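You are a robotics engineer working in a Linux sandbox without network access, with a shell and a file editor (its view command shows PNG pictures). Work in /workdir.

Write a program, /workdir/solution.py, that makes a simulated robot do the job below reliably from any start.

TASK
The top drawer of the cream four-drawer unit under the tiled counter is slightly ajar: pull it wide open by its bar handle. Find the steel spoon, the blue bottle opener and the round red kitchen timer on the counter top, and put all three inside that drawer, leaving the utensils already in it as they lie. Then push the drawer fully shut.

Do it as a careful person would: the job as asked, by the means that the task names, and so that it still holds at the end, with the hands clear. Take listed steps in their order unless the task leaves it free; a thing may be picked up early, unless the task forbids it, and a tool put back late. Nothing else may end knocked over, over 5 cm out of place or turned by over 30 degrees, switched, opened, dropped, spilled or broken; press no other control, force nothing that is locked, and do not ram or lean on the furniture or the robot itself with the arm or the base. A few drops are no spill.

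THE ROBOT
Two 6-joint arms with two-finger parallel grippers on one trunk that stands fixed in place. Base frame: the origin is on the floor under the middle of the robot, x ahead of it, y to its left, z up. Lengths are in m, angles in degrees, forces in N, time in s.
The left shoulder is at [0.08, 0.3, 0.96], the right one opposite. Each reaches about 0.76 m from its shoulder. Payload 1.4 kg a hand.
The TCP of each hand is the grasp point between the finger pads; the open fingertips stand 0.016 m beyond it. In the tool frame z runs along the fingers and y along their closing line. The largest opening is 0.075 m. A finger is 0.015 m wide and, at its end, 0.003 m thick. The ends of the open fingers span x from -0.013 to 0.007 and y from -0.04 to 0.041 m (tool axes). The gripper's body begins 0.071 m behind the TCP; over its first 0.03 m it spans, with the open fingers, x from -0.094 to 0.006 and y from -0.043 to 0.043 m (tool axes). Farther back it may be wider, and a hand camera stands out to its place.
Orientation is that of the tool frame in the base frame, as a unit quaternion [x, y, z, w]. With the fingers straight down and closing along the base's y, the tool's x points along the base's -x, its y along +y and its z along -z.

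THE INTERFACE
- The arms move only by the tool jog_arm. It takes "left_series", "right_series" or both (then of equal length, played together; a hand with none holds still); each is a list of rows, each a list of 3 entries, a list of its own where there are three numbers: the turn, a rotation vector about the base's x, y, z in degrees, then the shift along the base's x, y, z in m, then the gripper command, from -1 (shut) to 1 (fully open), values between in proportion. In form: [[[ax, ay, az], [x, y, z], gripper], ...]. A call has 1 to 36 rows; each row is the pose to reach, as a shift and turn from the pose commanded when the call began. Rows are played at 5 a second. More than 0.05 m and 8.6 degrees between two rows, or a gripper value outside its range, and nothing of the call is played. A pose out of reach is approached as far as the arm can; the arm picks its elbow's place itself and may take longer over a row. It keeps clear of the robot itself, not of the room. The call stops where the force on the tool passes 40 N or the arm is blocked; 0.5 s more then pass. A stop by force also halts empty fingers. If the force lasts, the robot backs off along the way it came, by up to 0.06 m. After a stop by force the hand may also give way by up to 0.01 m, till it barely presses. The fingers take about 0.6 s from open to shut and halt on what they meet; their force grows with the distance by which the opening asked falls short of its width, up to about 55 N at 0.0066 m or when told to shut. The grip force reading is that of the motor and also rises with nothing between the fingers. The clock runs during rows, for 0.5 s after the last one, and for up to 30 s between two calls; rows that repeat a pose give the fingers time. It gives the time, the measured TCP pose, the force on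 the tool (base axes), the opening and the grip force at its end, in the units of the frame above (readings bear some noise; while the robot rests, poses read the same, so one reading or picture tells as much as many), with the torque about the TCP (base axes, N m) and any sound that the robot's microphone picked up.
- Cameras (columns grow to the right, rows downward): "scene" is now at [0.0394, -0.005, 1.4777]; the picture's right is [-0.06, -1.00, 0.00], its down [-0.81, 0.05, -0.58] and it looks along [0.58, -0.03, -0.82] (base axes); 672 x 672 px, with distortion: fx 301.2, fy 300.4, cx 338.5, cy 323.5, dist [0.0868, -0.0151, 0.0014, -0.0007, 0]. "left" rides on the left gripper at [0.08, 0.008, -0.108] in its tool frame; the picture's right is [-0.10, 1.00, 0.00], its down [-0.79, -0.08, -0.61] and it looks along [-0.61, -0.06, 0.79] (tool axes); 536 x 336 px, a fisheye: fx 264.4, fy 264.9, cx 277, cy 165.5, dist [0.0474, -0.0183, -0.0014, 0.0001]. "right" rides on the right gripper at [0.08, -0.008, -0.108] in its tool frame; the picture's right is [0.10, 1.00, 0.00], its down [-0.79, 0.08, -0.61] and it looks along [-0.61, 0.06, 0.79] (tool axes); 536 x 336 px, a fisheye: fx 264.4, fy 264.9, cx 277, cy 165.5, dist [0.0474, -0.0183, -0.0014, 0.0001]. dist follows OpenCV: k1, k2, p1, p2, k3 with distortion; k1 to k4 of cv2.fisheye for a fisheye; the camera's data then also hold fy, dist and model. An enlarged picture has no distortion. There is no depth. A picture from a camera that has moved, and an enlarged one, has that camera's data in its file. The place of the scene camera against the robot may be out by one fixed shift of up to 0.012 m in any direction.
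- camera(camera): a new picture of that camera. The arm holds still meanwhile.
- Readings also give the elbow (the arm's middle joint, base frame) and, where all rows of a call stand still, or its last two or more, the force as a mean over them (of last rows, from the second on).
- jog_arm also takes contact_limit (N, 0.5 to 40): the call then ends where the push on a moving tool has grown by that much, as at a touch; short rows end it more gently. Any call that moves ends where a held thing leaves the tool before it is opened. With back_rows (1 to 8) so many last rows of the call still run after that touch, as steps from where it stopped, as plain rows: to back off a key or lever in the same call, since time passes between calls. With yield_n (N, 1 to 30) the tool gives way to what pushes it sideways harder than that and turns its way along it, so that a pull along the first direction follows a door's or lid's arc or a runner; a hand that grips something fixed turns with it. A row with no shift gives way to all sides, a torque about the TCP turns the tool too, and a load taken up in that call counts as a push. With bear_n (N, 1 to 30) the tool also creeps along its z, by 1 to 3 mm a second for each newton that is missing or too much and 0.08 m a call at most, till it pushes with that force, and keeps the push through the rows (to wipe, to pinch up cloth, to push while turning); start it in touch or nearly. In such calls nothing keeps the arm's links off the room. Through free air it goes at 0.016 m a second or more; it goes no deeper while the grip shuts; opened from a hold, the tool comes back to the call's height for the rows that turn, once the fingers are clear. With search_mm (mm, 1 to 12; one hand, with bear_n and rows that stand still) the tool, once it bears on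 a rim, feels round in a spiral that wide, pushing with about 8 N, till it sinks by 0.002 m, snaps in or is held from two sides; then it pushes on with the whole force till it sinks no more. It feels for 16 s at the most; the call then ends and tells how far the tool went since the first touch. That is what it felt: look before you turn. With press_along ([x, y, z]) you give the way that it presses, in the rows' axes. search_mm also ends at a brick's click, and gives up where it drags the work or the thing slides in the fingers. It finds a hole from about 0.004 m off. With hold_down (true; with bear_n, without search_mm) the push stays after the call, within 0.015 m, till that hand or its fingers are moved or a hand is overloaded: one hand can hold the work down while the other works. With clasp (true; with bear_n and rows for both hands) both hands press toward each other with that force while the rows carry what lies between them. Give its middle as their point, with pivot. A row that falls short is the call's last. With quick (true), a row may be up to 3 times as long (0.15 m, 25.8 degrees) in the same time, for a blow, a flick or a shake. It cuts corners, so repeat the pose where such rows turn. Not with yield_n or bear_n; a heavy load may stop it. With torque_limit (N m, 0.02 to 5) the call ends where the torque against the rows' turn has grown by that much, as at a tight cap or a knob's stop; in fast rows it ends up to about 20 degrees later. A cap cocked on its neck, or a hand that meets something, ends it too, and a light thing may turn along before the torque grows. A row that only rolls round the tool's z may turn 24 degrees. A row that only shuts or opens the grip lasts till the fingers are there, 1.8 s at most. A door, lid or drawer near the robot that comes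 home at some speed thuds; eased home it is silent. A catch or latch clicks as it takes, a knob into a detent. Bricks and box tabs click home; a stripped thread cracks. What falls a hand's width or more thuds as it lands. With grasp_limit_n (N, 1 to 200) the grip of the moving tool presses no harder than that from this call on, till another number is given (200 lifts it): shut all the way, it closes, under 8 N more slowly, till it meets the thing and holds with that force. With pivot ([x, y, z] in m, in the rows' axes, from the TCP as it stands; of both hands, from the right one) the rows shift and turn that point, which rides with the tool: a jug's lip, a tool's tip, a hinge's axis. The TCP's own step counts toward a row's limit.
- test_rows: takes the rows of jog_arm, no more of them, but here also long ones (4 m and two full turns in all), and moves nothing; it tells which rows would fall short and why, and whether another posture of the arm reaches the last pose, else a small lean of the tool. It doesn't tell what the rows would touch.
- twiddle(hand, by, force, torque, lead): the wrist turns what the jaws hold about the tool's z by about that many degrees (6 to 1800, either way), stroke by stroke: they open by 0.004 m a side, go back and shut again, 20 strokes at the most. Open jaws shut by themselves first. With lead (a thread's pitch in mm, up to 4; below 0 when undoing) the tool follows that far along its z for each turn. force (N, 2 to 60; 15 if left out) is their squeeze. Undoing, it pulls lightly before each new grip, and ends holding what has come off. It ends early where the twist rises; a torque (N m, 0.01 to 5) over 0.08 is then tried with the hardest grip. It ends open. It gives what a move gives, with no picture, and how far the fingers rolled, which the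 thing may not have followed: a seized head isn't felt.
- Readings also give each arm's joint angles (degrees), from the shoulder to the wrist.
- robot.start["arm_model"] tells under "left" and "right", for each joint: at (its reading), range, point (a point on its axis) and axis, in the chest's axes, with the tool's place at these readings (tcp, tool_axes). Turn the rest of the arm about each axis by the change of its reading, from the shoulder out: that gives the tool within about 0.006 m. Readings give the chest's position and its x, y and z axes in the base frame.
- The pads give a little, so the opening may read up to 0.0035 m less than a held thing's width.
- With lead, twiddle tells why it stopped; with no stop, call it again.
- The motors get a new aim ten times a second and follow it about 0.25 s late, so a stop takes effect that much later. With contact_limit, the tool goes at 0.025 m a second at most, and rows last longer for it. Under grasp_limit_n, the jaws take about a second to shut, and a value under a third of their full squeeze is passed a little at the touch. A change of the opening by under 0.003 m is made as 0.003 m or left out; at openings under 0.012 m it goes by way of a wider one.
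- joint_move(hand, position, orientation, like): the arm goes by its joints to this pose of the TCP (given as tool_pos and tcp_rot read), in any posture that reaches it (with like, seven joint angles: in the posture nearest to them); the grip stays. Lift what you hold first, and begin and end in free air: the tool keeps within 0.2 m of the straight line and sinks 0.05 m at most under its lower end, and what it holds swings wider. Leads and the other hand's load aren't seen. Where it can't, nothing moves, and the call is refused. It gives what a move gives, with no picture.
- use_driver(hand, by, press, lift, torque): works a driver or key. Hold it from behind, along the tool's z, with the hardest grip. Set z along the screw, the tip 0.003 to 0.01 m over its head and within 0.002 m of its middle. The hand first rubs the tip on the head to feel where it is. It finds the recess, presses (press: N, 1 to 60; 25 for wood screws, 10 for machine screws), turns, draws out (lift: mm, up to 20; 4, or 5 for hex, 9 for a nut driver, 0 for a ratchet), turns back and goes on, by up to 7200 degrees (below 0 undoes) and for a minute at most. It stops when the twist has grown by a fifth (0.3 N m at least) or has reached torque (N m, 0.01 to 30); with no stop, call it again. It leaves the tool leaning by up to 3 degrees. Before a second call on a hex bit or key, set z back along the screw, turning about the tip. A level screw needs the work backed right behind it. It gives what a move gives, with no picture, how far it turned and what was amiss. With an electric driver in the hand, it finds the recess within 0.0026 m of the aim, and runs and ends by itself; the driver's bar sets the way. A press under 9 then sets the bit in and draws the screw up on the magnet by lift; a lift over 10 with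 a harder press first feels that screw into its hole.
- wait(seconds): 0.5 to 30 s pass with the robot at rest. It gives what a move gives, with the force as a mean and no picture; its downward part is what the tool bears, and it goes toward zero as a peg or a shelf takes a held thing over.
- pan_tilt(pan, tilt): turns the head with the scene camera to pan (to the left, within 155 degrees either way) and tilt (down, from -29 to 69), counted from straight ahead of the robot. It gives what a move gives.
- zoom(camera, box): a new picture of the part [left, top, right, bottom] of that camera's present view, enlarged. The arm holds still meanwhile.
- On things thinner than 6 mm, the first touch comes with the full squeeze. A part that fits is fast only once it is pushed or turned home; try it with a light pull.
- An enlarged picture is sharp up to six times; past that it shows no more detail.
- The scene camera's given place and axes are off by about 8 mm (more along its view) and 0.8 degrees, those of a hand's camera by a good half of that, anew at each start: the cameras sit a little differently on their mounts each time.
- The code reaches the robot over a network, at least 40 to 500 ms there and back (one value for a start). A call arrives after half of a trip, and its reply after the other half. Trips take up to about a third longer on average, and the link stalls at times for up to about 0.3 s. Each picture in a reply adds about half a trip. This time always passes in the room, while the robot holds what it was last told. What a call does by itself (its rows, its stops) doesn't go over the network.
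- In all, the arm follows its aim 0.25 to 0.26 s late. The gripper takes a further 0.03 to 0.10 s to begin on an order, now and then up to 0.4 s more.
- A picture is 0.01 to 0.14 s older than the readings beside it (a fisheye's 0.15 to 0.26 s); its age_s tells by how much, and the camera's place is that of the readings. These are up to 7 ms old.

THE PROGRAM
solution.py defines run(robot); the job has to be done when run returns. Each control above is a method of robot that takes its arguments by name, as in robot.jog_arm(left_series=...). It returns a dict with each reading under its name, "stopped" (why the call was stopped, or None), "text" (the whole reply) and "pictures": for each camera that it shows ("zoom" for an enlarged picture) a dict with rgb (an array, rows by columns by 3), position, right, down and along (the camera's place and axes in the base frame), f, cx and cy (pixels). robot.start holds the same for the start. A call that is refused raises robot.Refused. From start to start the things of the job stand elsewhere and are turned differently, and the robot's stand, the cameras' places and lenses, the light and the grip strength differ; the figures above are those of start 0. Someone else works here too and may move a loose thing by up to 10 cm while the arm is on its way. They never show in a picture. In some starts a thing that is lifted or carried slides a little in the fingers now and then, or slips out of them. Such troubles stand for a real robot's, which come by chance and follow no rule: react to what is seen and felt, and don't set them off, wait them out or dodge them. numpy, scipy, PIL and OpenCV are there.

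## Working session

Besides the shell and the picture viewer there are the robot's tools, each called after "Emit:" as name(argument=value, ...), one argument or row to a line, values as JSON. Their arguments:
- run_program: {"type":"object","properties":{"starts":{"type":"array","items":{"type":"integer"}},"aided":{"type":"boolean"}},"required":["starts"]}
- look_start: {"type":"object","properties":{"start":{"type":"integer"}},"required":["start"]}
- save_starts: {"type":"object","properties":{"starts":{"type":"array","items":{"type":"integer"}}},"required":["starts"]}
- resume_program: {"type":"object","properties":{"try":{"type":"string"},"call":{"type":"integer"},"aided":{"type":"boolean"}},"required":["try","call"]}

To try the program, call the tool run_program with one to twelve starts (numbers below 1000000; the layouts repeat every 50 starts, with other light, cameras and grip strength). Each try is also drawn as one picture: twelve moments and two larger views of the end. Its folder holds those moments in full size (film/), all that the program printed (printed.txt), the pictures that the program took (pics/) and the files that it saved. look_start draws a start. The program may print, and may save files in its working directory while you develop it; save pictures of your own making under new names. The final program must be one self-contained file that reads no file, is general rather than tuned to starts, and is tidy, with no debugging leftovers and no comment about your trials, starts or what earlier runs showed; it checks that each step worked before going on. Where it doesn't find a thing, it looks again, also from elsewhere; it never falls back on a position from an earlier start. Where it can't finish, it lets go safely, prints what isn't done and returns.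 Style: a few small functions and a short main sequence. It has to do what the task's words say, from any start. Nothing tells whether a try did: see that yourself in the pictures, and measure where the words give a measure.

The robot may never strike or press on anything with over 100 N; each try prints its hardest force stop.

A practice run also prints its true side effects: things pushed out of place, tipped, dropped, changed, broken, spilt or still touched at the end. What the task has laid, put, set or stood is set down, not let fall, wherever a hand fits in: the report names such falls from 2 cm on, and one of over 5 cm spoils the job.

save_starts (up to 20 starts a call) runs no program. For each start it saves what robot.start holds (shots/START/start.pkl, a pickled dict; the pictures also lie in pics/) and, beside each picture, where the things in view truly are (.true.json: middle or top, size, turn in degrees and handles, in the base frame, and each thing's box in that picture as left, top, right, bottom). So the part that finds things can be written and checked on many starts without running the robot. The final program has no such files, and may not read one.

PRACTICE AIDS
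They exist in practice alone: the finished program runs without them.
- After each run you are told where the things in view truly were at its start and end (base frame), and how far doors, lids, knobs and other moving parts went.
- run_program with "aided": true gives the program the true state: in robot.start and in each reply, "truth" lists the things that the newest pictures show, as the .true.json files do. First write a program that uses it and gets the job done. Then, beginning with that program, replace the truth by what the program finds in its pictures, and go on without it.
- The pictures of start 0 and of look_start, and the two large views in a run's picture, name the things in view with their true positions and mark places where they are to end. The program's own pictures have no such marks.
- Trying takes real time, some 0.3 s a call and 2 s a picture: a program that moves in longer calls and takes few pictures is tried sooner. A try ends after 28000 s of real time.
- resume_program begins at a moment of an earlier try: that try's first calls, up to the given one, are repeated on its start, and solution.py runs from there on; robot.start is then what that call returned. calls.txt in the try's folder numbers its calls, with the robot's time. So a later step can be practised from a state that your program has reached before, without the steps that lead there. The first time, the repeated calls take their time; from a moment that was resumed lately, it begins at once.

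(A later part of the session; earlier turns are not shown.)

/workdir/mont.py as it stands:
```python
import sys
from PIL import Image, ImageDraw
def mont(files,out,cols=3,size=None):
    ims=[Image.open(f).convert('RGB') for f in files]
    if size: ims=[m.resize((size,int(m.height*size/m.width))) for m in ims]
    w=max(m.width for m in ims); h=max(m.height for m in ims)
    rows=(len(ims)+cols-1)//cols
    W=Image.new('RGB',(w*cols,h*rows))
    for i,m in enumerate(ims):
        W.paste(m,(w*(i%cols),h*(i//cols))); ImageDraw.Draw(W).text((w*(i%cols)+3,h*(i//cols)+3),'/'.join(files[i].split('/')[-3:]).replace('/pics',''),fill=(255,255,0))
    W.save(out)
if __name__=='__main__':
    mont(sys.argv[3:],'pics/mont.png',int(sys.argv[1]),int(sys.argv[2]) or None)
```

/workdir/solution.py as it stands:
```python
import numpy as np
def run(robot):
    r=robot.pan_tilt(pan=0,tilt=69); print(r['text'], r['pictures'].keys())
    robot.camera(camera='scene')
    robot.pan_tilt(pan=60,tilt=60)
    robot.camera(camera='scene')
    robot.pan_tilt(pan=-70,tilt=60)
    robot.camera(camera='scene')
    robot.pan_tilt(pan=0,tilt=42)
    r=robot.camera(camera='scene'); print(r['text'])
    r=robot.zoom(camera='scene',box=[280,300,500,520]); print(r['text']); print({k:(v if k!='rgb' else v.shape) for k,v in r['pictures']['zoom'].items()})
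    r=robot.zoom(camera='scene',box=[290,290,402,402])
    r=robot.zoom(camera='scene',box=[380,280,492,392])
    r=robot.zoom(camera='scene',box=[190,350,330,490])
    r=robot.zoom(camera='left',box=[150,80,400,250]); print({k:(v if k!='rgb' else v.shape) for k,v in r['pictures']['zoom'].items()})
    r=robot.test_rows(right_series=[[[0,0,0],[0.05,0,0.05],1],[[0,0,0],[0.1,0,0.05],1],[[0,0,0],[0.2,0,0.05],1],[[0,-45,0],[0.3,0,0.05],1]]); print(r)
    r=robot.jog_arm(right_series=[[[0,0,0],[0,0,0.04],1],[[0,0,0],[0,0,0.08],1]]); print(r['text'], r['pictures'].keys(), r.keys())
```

View /workdir/pics/mont.png

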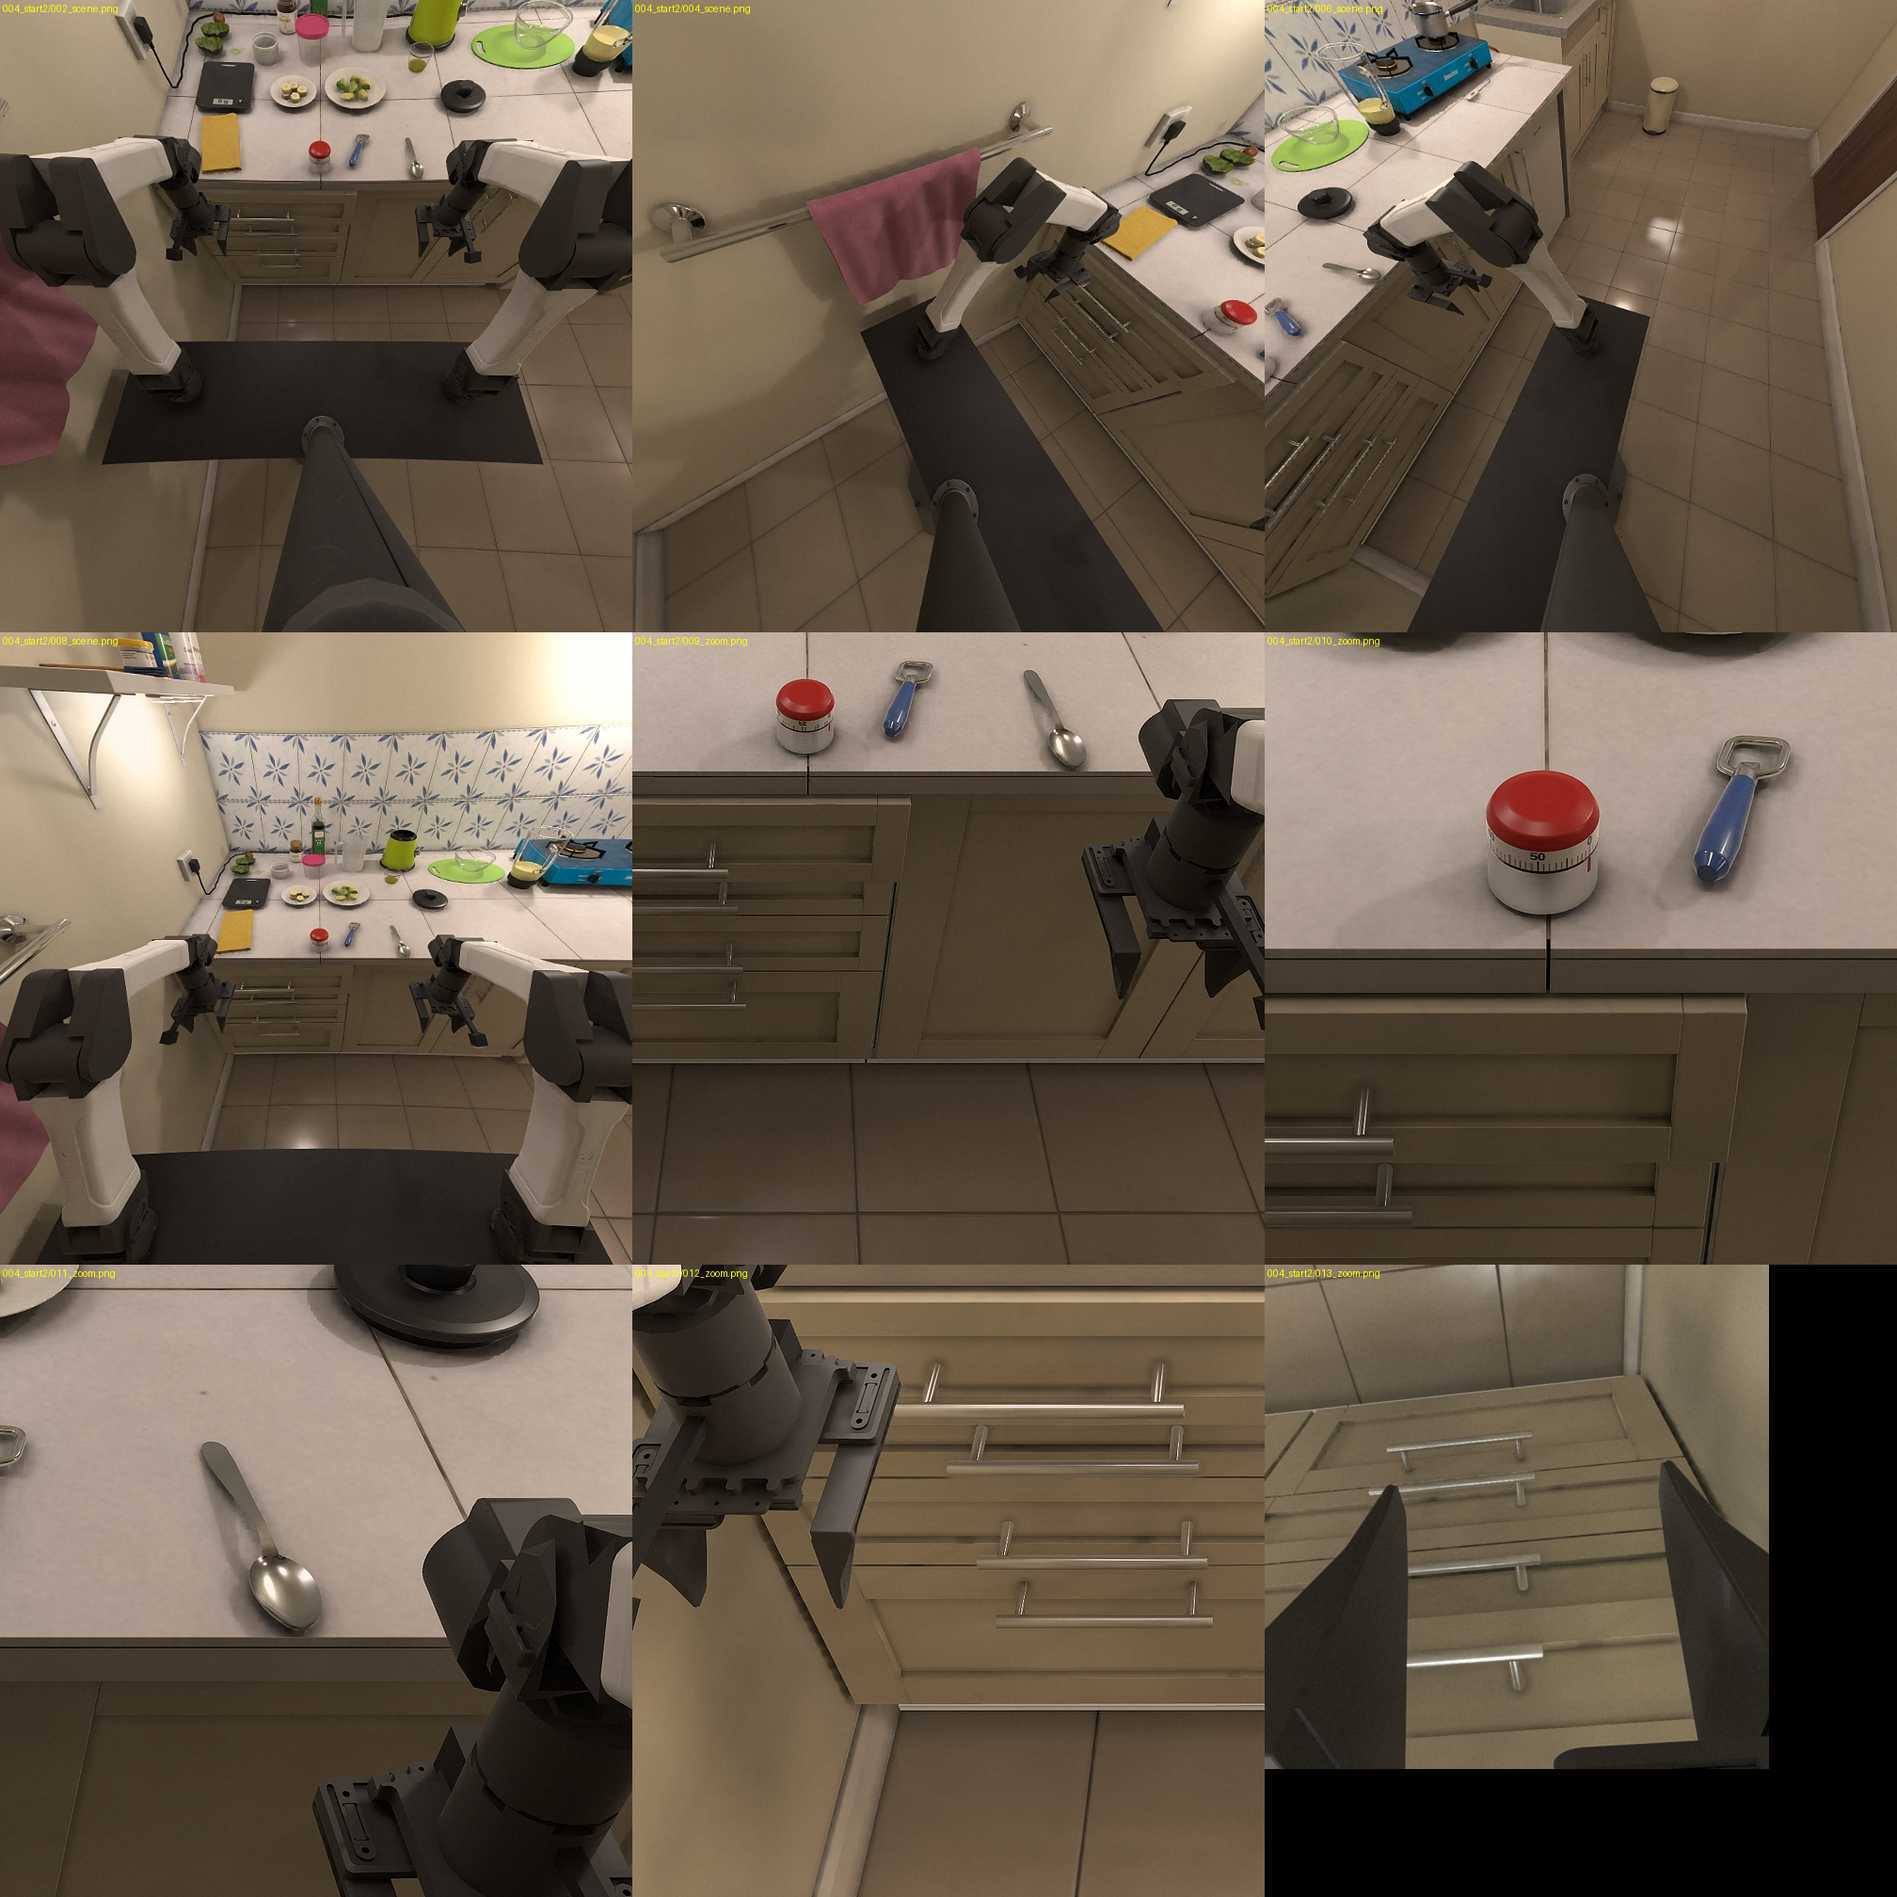

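View /workdir/runs/004_start2/film.png

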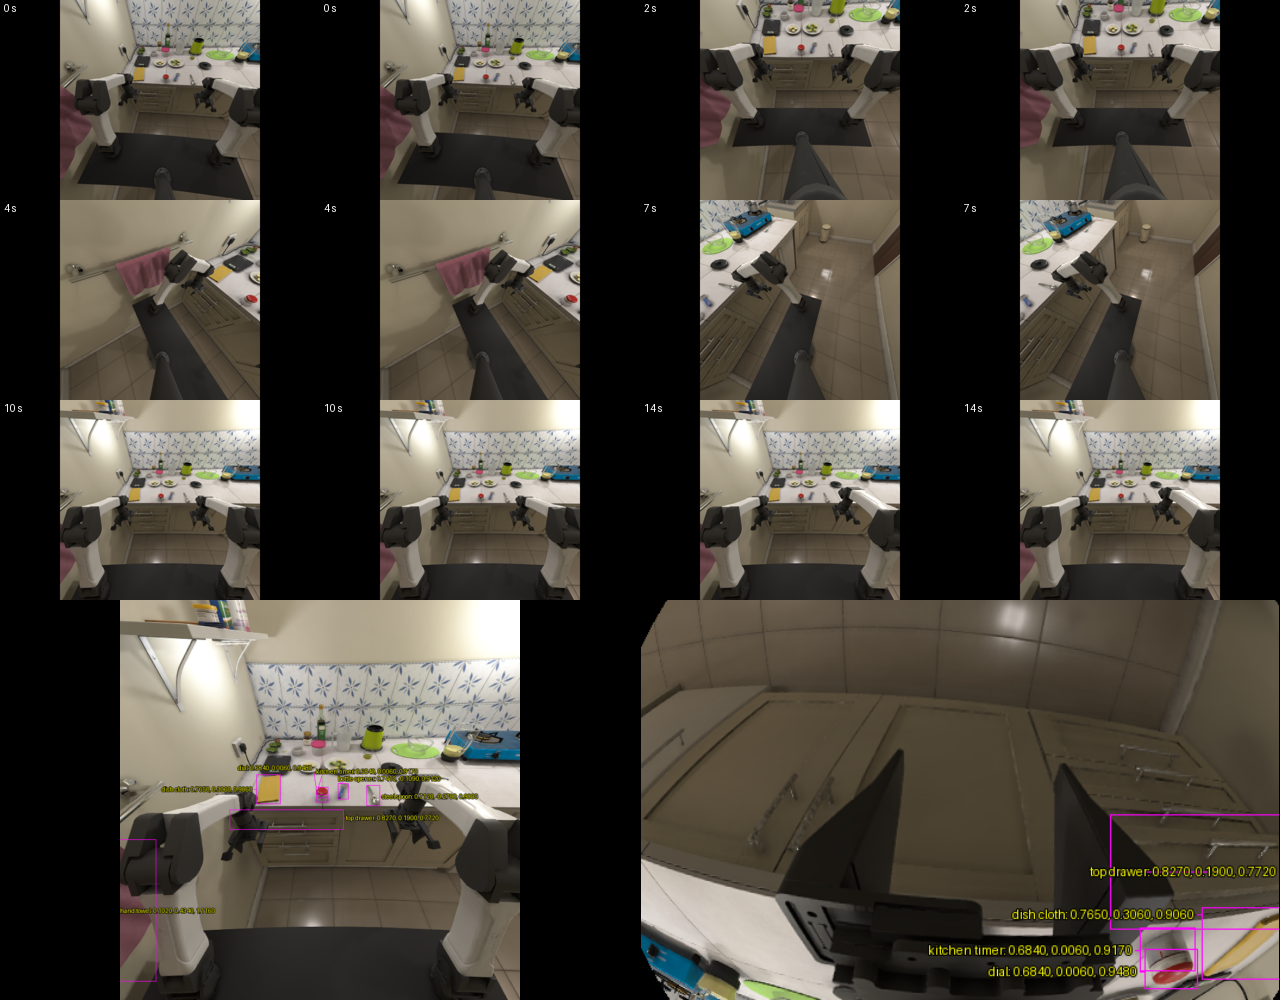

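```bash
cd /workdir; mkdir -p dev; cat > dev/kin.py <<'E'
import numpy as np, cv2
from scipy.spatial.transform import Rotation as Rot
UP=np.array([0,0,1.])
BASE={'left':np.array([0.06,0.3,0.96]),'right':np.array([0.06,-0.3,0.96])}
L0,L1,L2,L3,L4,LX,BEND=0.02,0.264,0.2522,0.0742,0.166,0.0445,np.radians(13.77)
QMIN=np.radians([-140,-88,13.77,-88,-88,-118]); QMAX=np.radians([140,118,175,88,88,118])
def ik(hand,p,R):
    p=np.asarray(p,float); x,z=R[...,0],R[...,2]
    w=p-L4*z-LX*x-BASE[hand]
    yaw=np.arctan2(w[...,1],w[...,0]); c,s=np.cos(yaw),np.sin(yaw)
    er=np.stack([c,s,0*c],-1); en=np.stack([-s,c,0*c],-1)
    side=(z*en).sum(-1)
    pitch=np.arctan2((z*er).sum(-1),z[...,2])%(2*np.pi)
    r=np.hypot(w[...,0],w[...,1])-L0-L3*np.sin(pitch); h=w[...,2]-L3*np.cos(pitch)
    d=np.hypot(r,h)
    bend=np.arccos(np.clip((d*d-L1*L1-L2*L2)/(2*L1*L2),-1,1))
    q2=np.arctan2(r,h)-np.arctan2(L2*np.sin(bend),L1+L2*np.cos(bend))
    x0=np.cos(pitch)[...,None]*er-np.sin(pitch)[...,None]*UP
    roll=np.arctan2((np.cross(x0,x)*z).sum(-1),(x0*x).sum(-1))
    q=np.stack([yaw,q2,bend+BEND,pitch-q2-bend-BEND,np.arcsin(np.clip(side,-1,1)),roll],-1)
    return q,L1+L2-d
def fk(hand,q):
    q=np.asarray(q,float); yaw,q2,q3,q4,q5,q6=np.moveaxis(q,-1,0)
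    c,s=np.cos(yaw),np.sin(yaw)
    er=np.stack([c,s,0*c],-1); en=np.stack([-s,c,0*c],-1)
    d=lambda a: np.sin(a)[...,None]*er+np.cos(a)[...,None]*UP
    sh=BASE[hand]+L0*er; el=sh+L1*d(q2); wr=el+L2*d(q2+q3-BEND); pitch=q2+q3+q4
    w=wr+L3*d(pitch); z=np.cos(q5)[...,None]*d(pitch)+np.sin(q5)[...,None]*en
    x0=d(pitch+np.pi/2); x=np.cos(q6)[...,None]*x0+np.sin(q6)[...,None]*np.cross(z,x0)
    return w+L4*z+LX*x,np.stack([x,np.cross(z,x),z],-1),np.stack([sh,el,wr,w],-2)
class Arm:
    def __init__(s,robot,hand): s.robot,s.hand,s.r,s.grip=robot,hand,robot.start,1.0
    @property
    def p(s): return np.array(s.r[s.hand+'_tool_pos'])
    @property
    def R(s): return Rot.from_quat(s.r[s.hand+'_tcp_rot']).as_matrix()
    def play(s,P,Rs,grip=None,**kw):
        if grip is not None: s.grip=grip
        p0,R0=s.p,s.R
        for i in range(0,len(P),36):
            rows=[[Rot.from_matrix(R@R0.T).as_rotvec(degrees=True).tolist(),(p-p0).tolist(),s.grip] for p,R in zip(P[i:i+36],Rs[i:i+36])]
            s.r=s.robot.jog_arm(**{s.hand+'_series':rows},**kw)
            p0,R0=P[i:i+36][-1],Rs[i:i+36][-1]
            if s.r['stopped']: print('STOP',s.r['stopped']); break
        return s.r
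    def line(s,p,R=None,step=0.03,**kw):
        R=s.R if R is None else R
        rv=Rot.from_matrix(R@s.R.T).as_rotvec()
        n=int(max(np.linalg.norm(p-s.p)/step,np.linalg.norm(rv)/np.radians(7)))+1
        t=np.arange(1,n+1)[:,None]/n
        return s.play(s.p+t*(p-s.p),Rot.from_rotvec(t*rv).as_matrix()@s.R,**kw)
    def joint(s,q,**kw):
        q0=ik(s.hand,s.p,s.R)[0]
        for n in range(1,200):
            P,Rs,_=fk(s.hand,q0+(q-q0)*np.arange(n+1)[:,None]/n)
            if np.linalg.norm(np.diff(P,axis=0),axis=1).max()<0.04 and Rot.from_matrix(Rs[1:]@Rs[:-1].transpose(0,2,1)).magnitude().max()<np.radians(7.5): break
        return s.play(P[1:],Rs[1:],**kw)
def frame(z,y):
    z=np.array(z,float); z/=np.linalg.norm(z); y=np.array(y,float); y=y-z*(y@z); y/=np.linalg.norm(y)
    return np.stack([np.cross(y,z),y,z],-1)
def project(pic,P):
    P=np.atleast_2d(P)-pic['position']; x,y,z=P@pic['right'],P@pic['down'],P@pic['along']
    k=pic.get('dist')
    if pic.get('model')=='fisheye':
        r=np.hypot(x,y)+1e-12; t=np.arctan2(r,z); td=t*(1+k[0]*t**2+k[1]*t**4+k[2]*t**6+k[3]*t**8); a,b=x/r*td,y/r*td
    else:
        a,b=x/z,y/z
        if k is not None:
            r2=a*a+b*b; g=1+k[0]*r2+k[1]*r2**2+k[4]*r2**3
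            a,b=a*g+2*k[2]*a*b+k[3]*(r2+2*a*a),b*g+k[2]*(r2+2*b*b)+2*k[3]*a*b
    return np.stack([pic['cx']+pic['f']*a,pic['cy']+pic.get('fy',pic['f'])*b],-1)
def zoom_at(robot,pic,P,half):
    u,v=project(pic,P)[0]
    u=min(max(u,half),672-half); v=min(max(v,half),672-half)
    return robot.zoom(camera='scene',box=[int(u-half),int(v-half),int(u+half),int(v+half)])['pictures']['zoom']
E
cat > dev/exp1.py <<'E'
def run(robot):
    L,Rr=Arm(robot,'left'),Arm(robot,'right')
    robot.pan_tilt(pan=0,tilt=50); pic=robot.camera(camera='scene')['pictures']['scene']
    cam=pic['position']
    for qd in ([35,10,100,-10,55,0],[35,10,100,-10,55,90],[35,10,100,-10,55,-90]):
        q=np.radians(qd); Rr.joint(q); print(qd,Rr.r['right_joint angles'],Rr.p,fk('right',q)[0], Rr.r['right_contact_force'])
        zoom_at(robot,pic,Rr.p-0.08*Rr.R[:,2],110)
    Rr.joint(np.radians([-20,10,90,60,0,0]))
    t=[t for t in robot.start['truth'] if t['name']=='top drawer'][0]
    H=np.array(t['handles'][0]); a=np.array(t['axis']); a/=np.linalg.norm(a); u=-a; v=np.cross(UP,u)
    def ori(pitch): 
        c,s=np.cos(np.radians(pitch)),np.sin(np.radians(pitch))
        return frame(u*c-UP*s,-(u*s+UP*c))
    R=ori(40); q,m=ik('left',H-0.07*R[:,2],R); print(np.degrees(q),m)
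    L.joint(q,grip=0.1); print(L.r['text'])
    robot.camera(camera='left'); zoom_at(robot,pic,H,80)
    L.line(H-0.02*R[:,2],R); L.line(H-0.02*R[:,2],R);print(L.p-H)
    robot.camera(camera='left'); zoom_at(robot,pic,H,60)
    L.line(H,R,contact_limit=8);print(L.p-H)
    robot.camera(camera='left'); zoom_at(robot,pic,H,60)
    L.play([L.p],[L.R],grip=-1); print(L.r['text'])
    robot.camera(camera='left')
    for d,pt in [(0.1,50),(0.2,65),(0.3,80)]:
        print(np.degrees(ik('left',H+a*d,ori(pt))[0]))
        L.line(H+a*d,ori(pt),step=0.02); print(L.p-H,L.r['left_contact_force'],L.r['left_width'])
    robot.camera(camera='scene')
    zoom_at(robot,pic,H+a*0.1,130)
    robot.camera(camera='left')
E
cat dev/kin.py dev/exp1.py > solution.py
python3 - <<'E'
import sys; sys.path.insert(0,'dev')
from kin import *
import pickle
for s in (0,2,36):
  d=pickle.load(open(f'shots/{s}/start.pkl','rb'))
  for h in ('left','right'):
    p=np.array(d[h+'_tool_pos']); R=Rot.from_quat(d[h+'_tcp_rot']).as_matrix()
    q,m=ik(h,p,R); print(np.degrees(q).round(1),d[h+'_joint angles'],m,np.abs(fk(h,q)[0]-p).max(),np.abs(fk(h,q)[1]-R).max())
for qd in ([35,10,100,-10,55,0],[35,10,100,-10,55,90],[35,10,100,-10,55,-90],[-20,10,90,60,0,0]): print(fk('right',np.radians(qd))[:2])
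E
```

```text
[-0.3 26.9 93.  60.3  0.5  0.1] [0.3, 26.8, 0.0, 93.2, 60.3, 90.4, -0.2] 0.11854858561024462 1.1102230246251565e-16 5.551115123125783e-16
[ 11.    7.6 118.7  53.3  -0.4  11. ] [11.0, 7.6, 0.0, 118.7, 53.4, 90.3, 11.0] 0.20151703195211845 1.1102230246251565e-16 6.626643678231403e-16
[-0.3 26.8 93.2 59.9 -0.5  0.3] [0.3, 26.7, 0.0, 93.2, 60.0, 89.5, -0.3] 0.11895281661420049 1.1102230246251565e-16 3.625572064791527e-16
[-0.2 26.9 93.2 60.   0.3 -0.2] [-0.3, 26.7, 0.0, 93.4, 60.0, 89.6, -0.3] 0.11891045512703746 1.6653345369377348e-16 9.17668718791731e-16
[  0.2   8.  118.1  53.6  -0.5   0.4] [-0.2, 7.9, 0.0, 118.1, 53.7, 89.6, -0.4] 0.1993039654921943 1.1102230246251565e-16 3.3306690738754696e-16
[-0.2 26.9 93.4 60.6  0.2 -0.3] [-0.2, 26.7, 0.0, 93.5, 60.6, 89.7, -0.3] 0.11948398109229158 1.1102230246251565e-16 5.221517662690189e-16
(array([0.37164851, 0.08421863, 1.11937821]), array([[-0.14224426, -0.98980585, -0.00713802],
       [-0.0996005 ,  0.00713802,  0.9950019 ],
       [-0.98480775,  0.14224426, -0.0996005 ]]))
(array([0.33393202, 0.0889685 , 1.16953203]), array([[-0.98980585,  0.14224426, -0.00713802],
       [ 0.00713802,  0.0996005 ,  0.9950019 ],
       [ 0.14224426,  0.98480775, -0.0996005 ]]))
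(array([0.42202474, 0.08833321, 1.15687229]), array([[ 0.98980585, -0.14224426, -0.00713802],
       [-0.00713802, -0.0996005 ,  0.9950019 ],
       [-0.14224426, -0.98480775, -0.0996005 ]]))
(array([ 0.39625424, -0.42238653,  0.9956377 ]), array([[-8.83022222e-01,  3.42020143e-01,  3.21393805e-01],
       [ 3.21393805e-01,  9.39692621e-01, -1.16977778e-01],
       [-3.42020143e-01,  1.38777878e-17, -9.39692621e-01]]))
```

Emit:
run_program(
  starts=[2],
  aided=true,
)

```text
start 2: the program ran to its end; ended at 40 s after 27 calls; force stops 0; side effects: drawers drawer4 is still touched; picture: runs/005_start2/film.png
truly, at the start (base frame, m): top drawer middle [0.827, 0.19, 0.772], slid to 0.05 (shut 0.0, open 0.475); bottle opener middle [0.741, -0.109, 0.912], turned -19.0 degrees; top drawer inside top [0.893, 0.19, 0.754], turned -90.0 degrees; steel spoon middle [0.712, -0.27, 0.908], turned -176.0 degrees; kitchen timer middle [0.684, 0.006, 0.917], turned -35.0 degrees; dish cloth middle [0.765, 0.306, 0.906], its own corners [[0.646, 0.343, 0.903], [0.648, 0.339, 0.91], [0.865, 0.371, 0.909], [0.864, 0.376, 0.903]], 53% lying open; hand towel middle [0.102, 0.434, 1.116], its own corners [[-0.042, 0.416, 0.989], [0.241, 0.421, 0.992], [0.237, 0.449, 0.995], [-0.038, 0.446, 0.999]], 7% lying open; dial middle [0.684, 0.006, 0.948], turned to 0.0 degrees (shut 0.0, open 355.0)
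truly, at the end (base frame, m): top drawer middle [0.549, 0.19, 0.772], slid to 0.3282 (shut 0.0, open 0.475); bottle opener middle [0.741, -0.109, 0.912], turned -19.0 degrees; top drawer inside top [0.615, 0.19, 0.754], turned -90.0 degrees; steel spoon middle [0.712, -0.27, 0.908], turned -176.0 degrees; kitchen timer middle [0.684, 0.006, 0.917], turned -35.0 degrees; measuring cup middle [0.585, 0.03, 0.78], turned 0.0 degrees; whisk middle [0.585, 0.36, 0.78], turned 0.0 degrees; wooden spoon middle [0.585, 0.19, 0.762], turned 0.0 degrees; teaspoon middle [0.585, 0.12, 0.761], turned 0.0 degrees; silicone spatula middle [0.585, 0.27, 0.76], turned 0.0 degrees
truly, parts that move: top drawer slides from 0 (shut) to 475 (open) mm: 50 at the start, 50 to 328.2 on the way, 328.2 at the end; dial turns from 0 (shut) to 355 (open) degrees: 0 at the start, 0 to 0 on the way, 0 at the end; second drawer slides from 0 (shut) to 475 (open) mm: 0 at the start, 0 to 0 on the way, 0 at the end; kitchen scale tare button slides from 0 (shut) to 2 (open) mm: -0 at the start, -0 to -0 on the way, -0 at the end; third drawer slides from 0 (shut) to 475 (open) mm: 0 at the start, 0 to 0 on the way, 0 at the end
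100.9, -11.2, 36.1, 90.4] [0.3315 0.0924 1.1688] [0.33393202 0.0889685  1.16953203] [5.0, 2.6, 0.5]
[35, 10, 100, -10, 55, -90] [35.1, 9.5, 0.0, 99.6, -8.2, 35.3, -90.6] [0.4193 0.0877 1.1586] [0.42202474 0.08833321 1.15687229] [-2.7, -1.6, -2.0]
[-10.86642095  27.86954395 130.07385222 -27.43215935   8.30338355
 -97.03421328] 0.2436330445102432
clock: 25.3
left_tool_pos: [0.5295, 0.1897, 0.8389]
left_tcp_rot: [-0.637, 0.643, -0.302, 0.299]
left_contact_force: [1.3, 0.8, 2.0]
left_wrist_torque: [0.05, 0.15, -0.08]
left_width: 0.041
left_finger_force: 0.0
left_joint angles: [10.8, 27.1, 0.0, 129.8, -26.7, 97.9, 96.6]
left_elbow: [0.1979, 0.2738, 1.195]
right_tool_pos: [0.3976, -0.42, 0.9985]
right_tcp_rot: [0.166, 0.971, -0.032, 0.172]
right_contact_force: [-0.8, 1.4, -0.5]
right_wrist_torque: [0.0, -0.01, 0.04]
right_width: 0.075
right_finger_force: 0.1
right_joint angles: [-19.5, 9.9, 0.0, 89.4, 60.6, 90.2, -0.2]
right_elbow: [0.122, -0.322, 1.2199]
left joints allow a turn about the tool's z of: [220.0, -20.0]
chest position: [-0.0, -0.0003, 0.96]
chest axes: [[1.0, 0.0, 0.0], [0.0, 1.0, 0.0], [0.0, 0.0, 1.0]]
head pan, tilt: [0.1, 50.0]
[-0.0141  0.0036  0.0121]
[0.0006 0.     0.0009]
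clock: 32.6
left_tool_pos: [0.5823, 0.1898, 0.7896]
left_tcp_rot: [0.642, -0.639, 0.3, -0.3]
left_contact_force: [-3.1, 0.1, 2.5]
left_mean force: [-2.28, 0.0, 2.16]
left_wrist_torque: [-0.06, -0.04, 0.03]
left_width: 0.0118
left_finger_force: 51.7
left_joint angles: [9.6, 43.3, 0.0, 116.1, -29.1, 97.4, 96.4]
left_elbow: [0.2581, 0.2669, 1.152]
right_tool_pos: [0.3977, -0.4202, 0.9987]
right_tcp_rot: [0.166, 0.971, -0.032, 0.172]
right_contact_force: [-1.6, 1.5, -1.0]
right_mean force: [-1.73, 1.09, -1.08]
right_wrist_torque: [0.01, -0.05, 0.06]
right_width: 0.075
right_finger_force: 0.1
right_joint angles: [-19.5, 10.0, 0.0, 89.3, 60.6, 90.2, -0.2]
right_elbow: [0.122, -0.322, 1.2199]
left joints allow a turn about the tool's z of: [220.0, -20.0]
chest position: [-0.0, -0.0003, 0.96]
chest axes: [[1.0, 0.0, 0.0], [0.0, 1.0, 0.0], [0.0, 0.0, 1.0]]
head pan, tilt: [0.1, 50.0]
[-11.73572946  28.88599954 134.54325388 -22.83438381   7.51245137
 -99.04213843]
[-0.0882 -0.0023  0.0014] [6.8, -0.5, 0.0] 0.0118
[ -14.57852159   14.7805809   144.62631833   -3.69628104    6.10643783
 -103.26324445]
[-0.1924 -0.0012  0.0027] [3.7, -1.4, -6.0] 0.0117
[ -18.73035062    3.34480851  152.11235782   15.06255667    3.19652691
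 -108.46522538]
[-0.2825 -0.0025  0.0038] [3.8, 1.9, -0.4] 0.0117
```

```bash
cd /workdir; ls runs/005_start2/pics/*.png; python3 mont.py 4 480 $(ls runs/005_start2/pics/*.png | grep -v 000_ | tail -n +2)
```

```text
runs/005_start2/pics/000_left.png
runs/005_start2/pics/000_right.png
runs/005_start2/pics/000_scene.png
runs/005_start2/pics/002_scene.png
runs/005_start2/pics/004_zoom.png
runs/005_start2/pics/007_zoom.png
runs/005_start2/pics/010_zoom.png
runs/005_start2/pics/014_left.png
runs/005_start2/pics/015_zoom.png
runs/005_start2/pics/019_left.png
runs/005_start2/pics/020_zoom.png
runs/005_start2/pics/022_left.png
runs/005_start2/pics/023_zoom.png
runs/005_start2/pics/026_left.png
runs/005_start2/pics/031_scene.png
runs/005_start2/pics/032_zoom.png
runs/005_start2/pics/033_left.png
```

View /workdir/pics/mont.png

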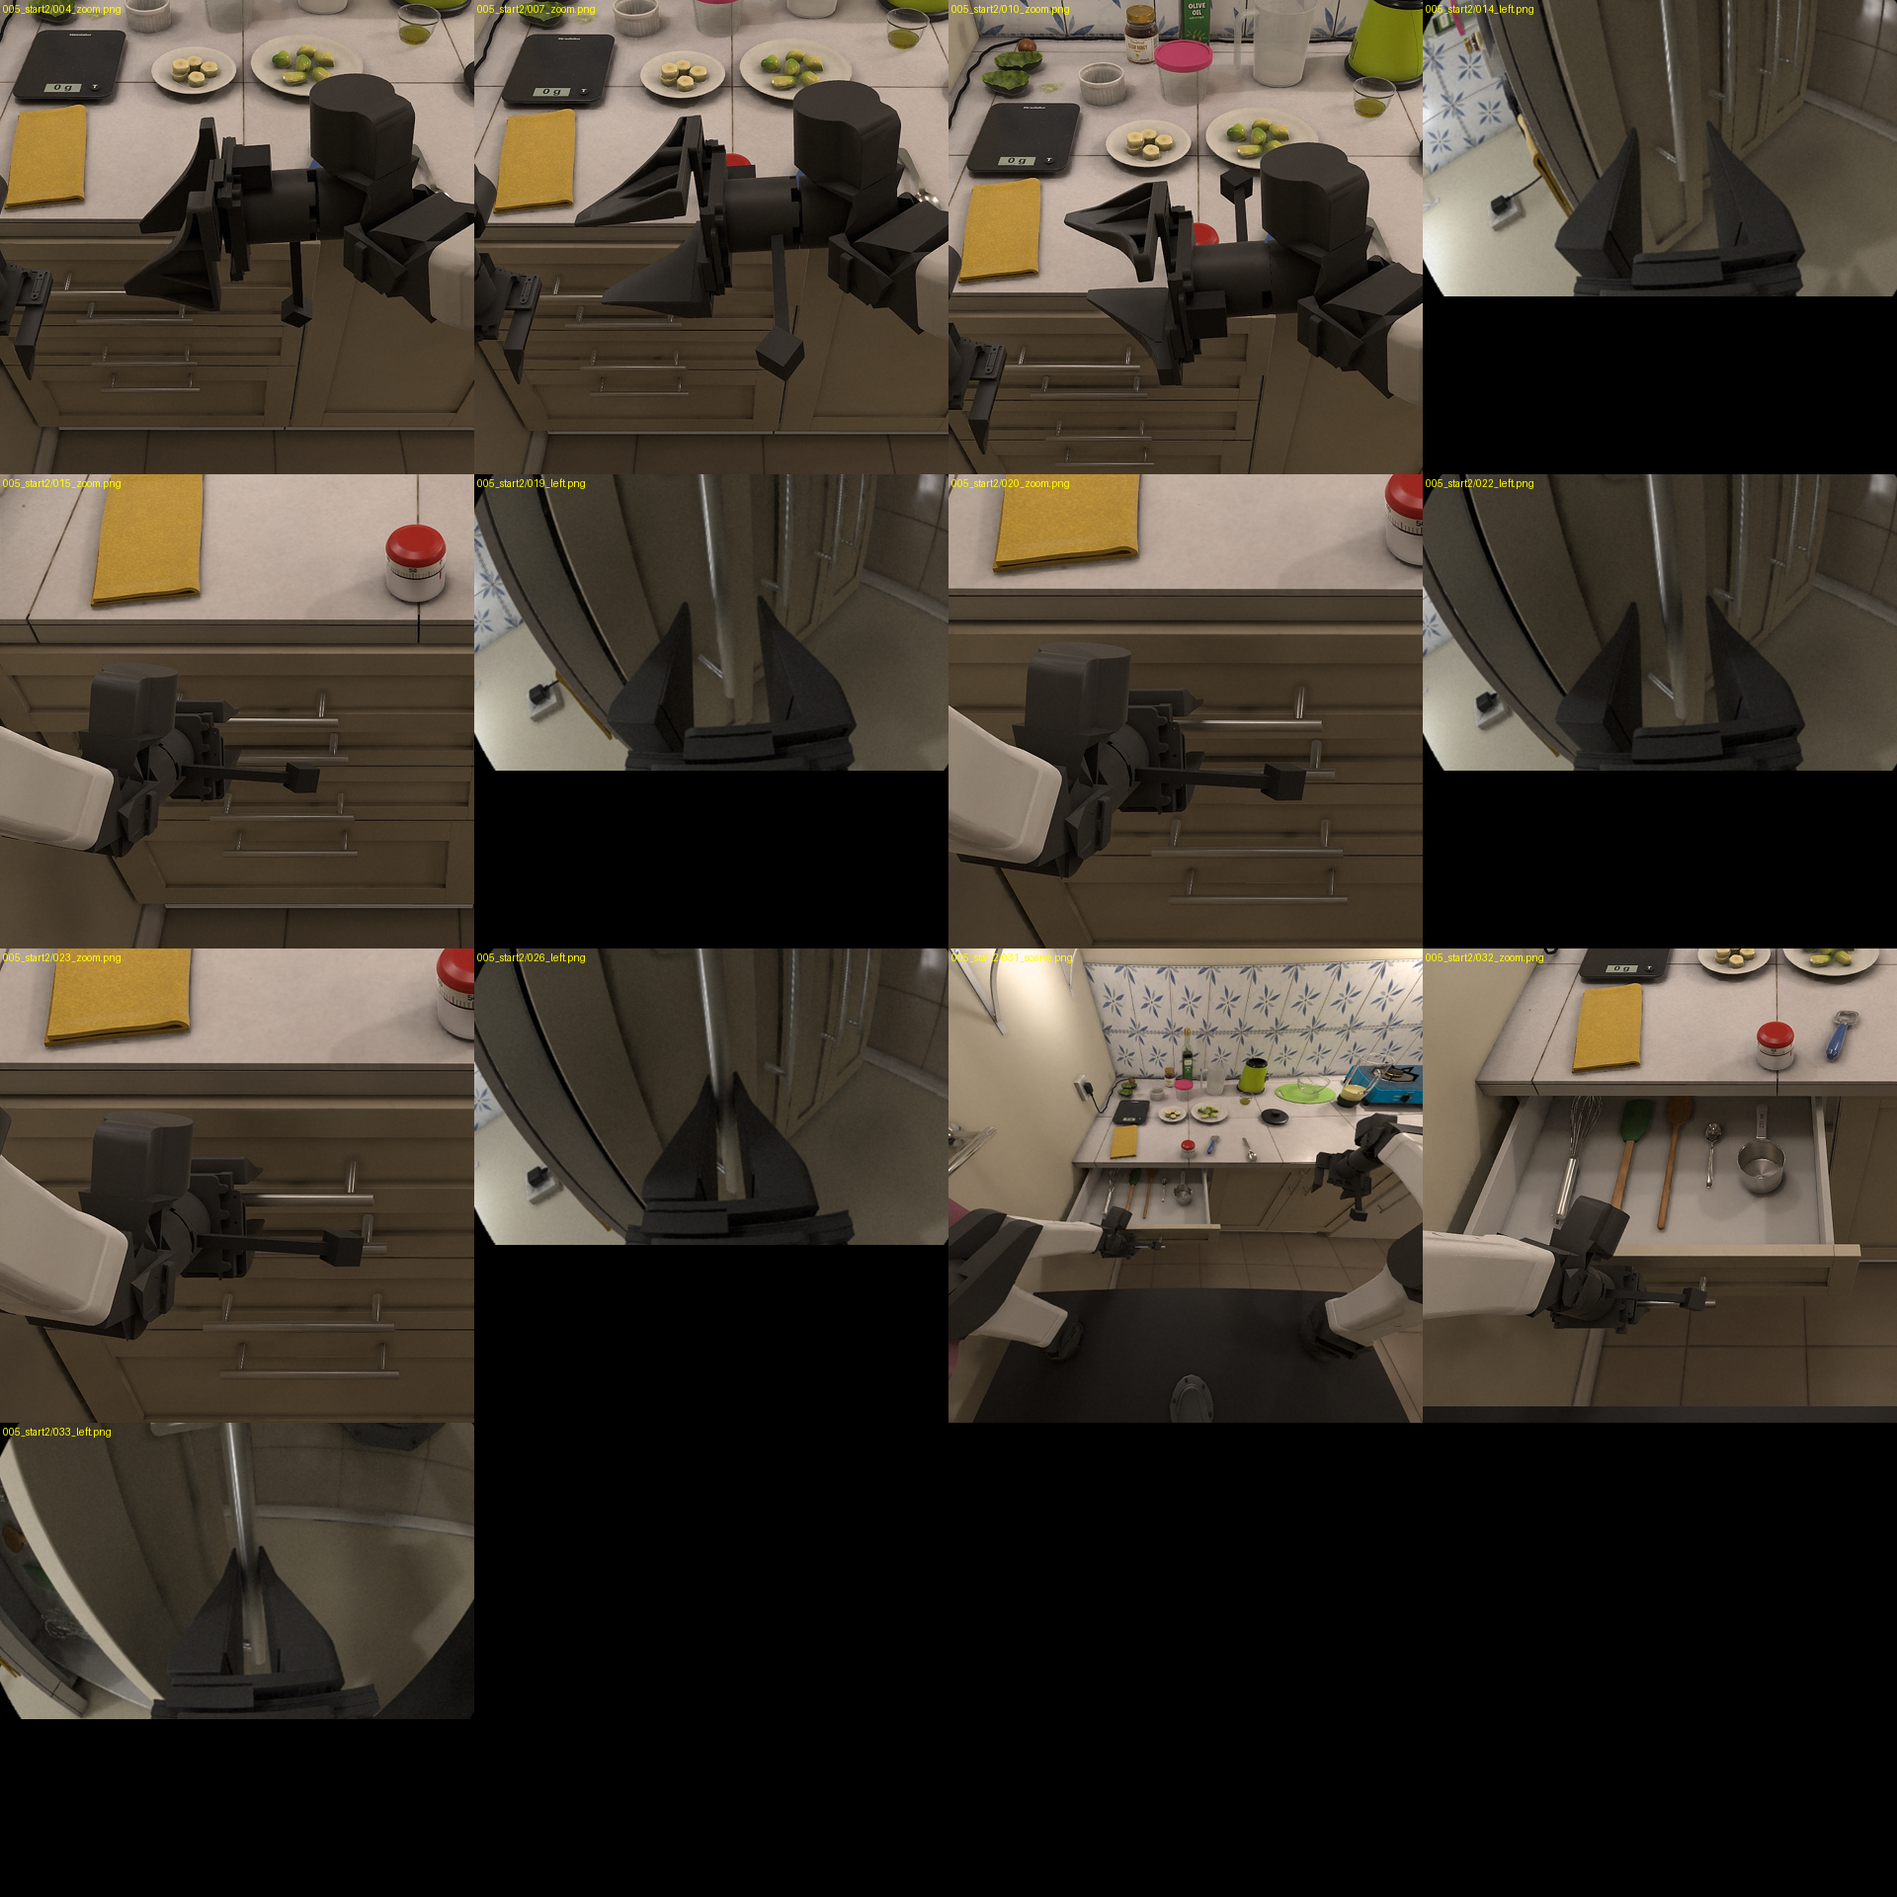

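```bash
cd /workdir; cat > dev/exp2.py <<'E'
import pickle
def run(robot):
    L,Rr=Arm(robot,'left'),Arm(robot,'right')
    robot.pan_tilt(pan=0,tilt=50); pic=robot.camera(camera='scene')['pictures']['scene']
    cam=pic['position']; out=[]
    for qd in ([35,10,100,-10,55,-48],[35,10,100,-10,55,42]):
        q=np.radians(qd); Rr.joint(q)
        z=zoom_at(robot,pic,Rr.p-0.10*Rr.R[:,2],90); out.append((z,Rr.p,Rr.R))
    Rr.play([Rr.p],[Rr.R],grip=-1)
    z=zoom_at(robot,pic,Rr.p-0.10*Rr.R[:,2],90); out.append((z,Rr.p,Rr.R))
    Rr.joint(np.radians([-20,10,90,60,0,0]),grip=1)
    t=[t for t in robot.start['truth'] if t['name']=='top drawer'][0]
    H=np.array(t['handles'][0]); a=np.array(t['axis']); a/=np.linalg.norm(a); u=-a; v=np.cross(UP,u)
    def ori(pitch): 
        c,s=np.cos(np.radians(pitch)),np.sin(np.radians(pitch))
        return frame(u*c-UP*s,-(u*s+UP*c))
    L.joint(np.radians([-10,0,140,10,0,-90]),grip=0.1)
    out.append((zoom_at(robot,pic,H,110),H,0))
    R=ori(40); q,m=ik('left',H-0.07*R[:,2],R)
    L.joint(q,grip=0.1)
    L.line(H-0.02*R[:,2],R); L.line(H,R,contact_limit=8);print(L.p-H)
    L.play([L.p],[L.R],grip=-1)
    for d,pt in [(0.1,50),(0.2,65),(0.3,80),(0.35,85),(0.38,85),(0.40,85),(0.42,85)]:
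        print(np.degrees(ik('left',H+a*d,ori(pt))[0]).round())
        L.line(H+a*d,ori(pt),step=0.02); print(d,L.p-H,L.r['left_contact_force'],L.r['left_width'])
        if L.r['stopped']: print(L.r['text']); break
    robot.camera(camera='scene')
    L.play([L.p],[L.R],grip=-0.2)
    L.line(L.p+[0,0,0.12]); L.line(L.p+[0.05,0.08,0.08])
    r=robot.camera(camera='scene'); 
    t=[t for t in r['truth'] if t['name']=='top drawer'][0]; print([ (t['name'],t.get('centre'),t.get('size'),t.get('handles'),t.get('foot_top_z')) for t in r['truth']])
    out.append((zoom_at(robot,pic,H+a*0.15,130),np.array(t['handles'][0]),0))
    pickle.dump(out,open('geo.pkl','wb'))
E
cat dev/kin.py dev/exp2.py > solution.py
```

```text
(no output)
```

Emit:
run_program(
  starts=[2],
  aided=true,
)

```text
start 2: the program ran to its end; ended at 43 s after 28 calls; force stops 0; side effects: none; picture: runs/006_start2/film.png
truly, at the start (base frame, m): top drawer middle [0.827, 0.19, 0.772], slid to 0.05 (shut 0.0, open 0.475); bottle opener middle [0.741, -0.109, 0.912], turned -19.0 degrees; top drawer inside top [0.893, 0.19, 0.754], turned -90.0 degrees; steel spoon middle [0.712, -0.27, 0.908], turned -176.0 degrees; kitchen timer middle [0.684, 0.006, 0.917], turned -35.0 degrees; dish cloth middle [0.765, 0.306, 0.906], its own corners [[0.646, 0.343, 0.903], [0.648, 0.339, 0.91], [0.865, 0.371, 0.909], [0.864, 0.376, 0.903]], 53% lying open; hand towel middle [0.102, 0.434, 1.116], its own corners [[-0.042, 0.416, 0.989], [0.241, 0.421, 0.992], [0.237, 0.449, 0.995], [-0.038, 0.446, 0.999]], 7% lying open; dial middle [0.684, 0.006, 0.948], turned to 0.0 degrees (shut 0.0, open 355.0)
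truly, at the end (base frame, m): top drawer middle [0.457, 0.19, 0.772], slid to 0.4197 (shut 0.0, open 0.475); bottle opener middle [0.741, -0.109, 0.912], turned -19.0 degrees; top drawer inside top [0.523, 0.19, 0.754], turned -90.0 degrees; steel spoon middle [0.712, -0.27, 0.908], turned -176.0 degrees; kitchen timer middle [0.684, 0.006, 0.917], turned -35.0 degrees; hand towel middle [0.102, 0.434, 1.116], its own corners [[-0.042, 0.416, 0.989], [0.241, 0.421, 0.992], [0.237, 0.449, 0.995], [-0.038, 0.446, 0.999]], 7% lying open; whisk middle [0.493, 0.36, 0.78], turned 0.0 degrees; wooden spoon middle [0.493, 0.19, 0.762], turned 0.0 degrees; silicone spatula middle [0.493, 0.27, 0.76], turned 0.0 degrees; teaspoon middle [0.493, 0.12, 0.761], turned 0.0 degrees; measuring cup middle [0.493, 0.03, 0.78], turned 0.0 degrees
truly, parts that move: top drawer slides from 0 (shut) to 475 (open) mm: 50 at the start, 50 to 419.7 on the way, 419.7 at the end; dial turns from 0 (shut) to 355 (open) degrees: 0 at the start, 0 to 0 on the way, 0 at the end; second drawer slides from 0 (shut) to 475 (open) mm: 0 at the start, 0 to 0 on the way, 0 at the end; kitchen scale tare button slides from 0 (shut) to 2 (open) mm: -0 at the start, -0 to -0 on the way, -0 at the end; third drawer slides from 0 (shut) to 475 (open) mm: 0 at the start, 0 to 0 on the way, 0 at the end
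[ 0.002  -0.0008 -0.0016]
[-12.  29. 135. -23.   8. -99.]
0.1 [-0.0896 -0.0029 -0.0015] [5.9, -1.5, -0.1] 0.0115
[ -15.   15.  145.   -4.    6. -103.]
0.2 [-0.2003 -0.0023 -0.0027] [7.2, -1.9, 0.3] 0.0114
[ -19.    3.  152.   15.    3. -108.]
0.3 [-0.2963 -0.002  -0.0022] [3.6, -2.5, -8.7] 0.0114
[ -23.   -3.  158.   21.    2. -112.]
0.35 [-0.3491 -0.0019 -0.0014] [2.2, -1.5, -9.1] 0.0115
[ -27.  -10.  163.   22.    2. -117.]
0.38 [-0.3717 -0.0016 -0.0012] [10.8, -7.5, -16.7] 0.0115
[ -31.  -15.  167.   24.    3. -121.]
0.4 [-0.372  -0.0015 -0.0012] [7.2, -6.4, -14.4] 0.0114
[ -37.  -21.  170.   27.    3. -127.]
0.42 [-0.372  -0.0015 -0.0012] [7.5, -6.4, -14.2] 0.0114
[('top drawer', [0.457, 0.19, 0.772], None, [[0.212, 0.19, 0.789]], None), ('bottle opener', [0.741, -0.109, 0.912], [0.14, 0.041, 0.023], [[0.711, -0.099, 0.911]], [0.9, 0.923]), ('top drawer inside', None, [0.511, 0.486], None, None), ('steel spoon', [0.712, -0.27, 0.908], [0.17, 0.036, 0.016], None, [0.9, 0.916]), ('kitchen timer', [0.684, 0.006, 0.917], [0.062, 0.062, 0.034], None, [0.9, 0.934]), ('hand towel', [0.102, 0.434, 1.116], None, None, None), ('whisk', [0.493, 0.36, 0.78], [0.289, 0.056, 0.053], [[0.413, 0.358, 0.768]], [0.754, 0.807]), ('wooden spoon', [0.493, 0.19, 0.762], [0.299, 0.048, 0.016], [[0.434, 0.19, 0.76]], [0.754, 0.77]), ('silicone spatula', [0.493, 0.27, 0.76], [0.266, 0.054, 0.013], [[0.444, 0.27, 0.761]], [0.754, 0.767]), ('teaspoon', [0.493, 0.12, 0.761], [0.14, 0.029, 0.014], [[0.474, 0.12, 0.761]], [0.754, 0.768]), ('measuring cup', [0.493, 0.03, 0.78], [0.165, 0.078, 0.052], [[0.542, 0.03, 0.804]], [0.754, 0.806])]
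```

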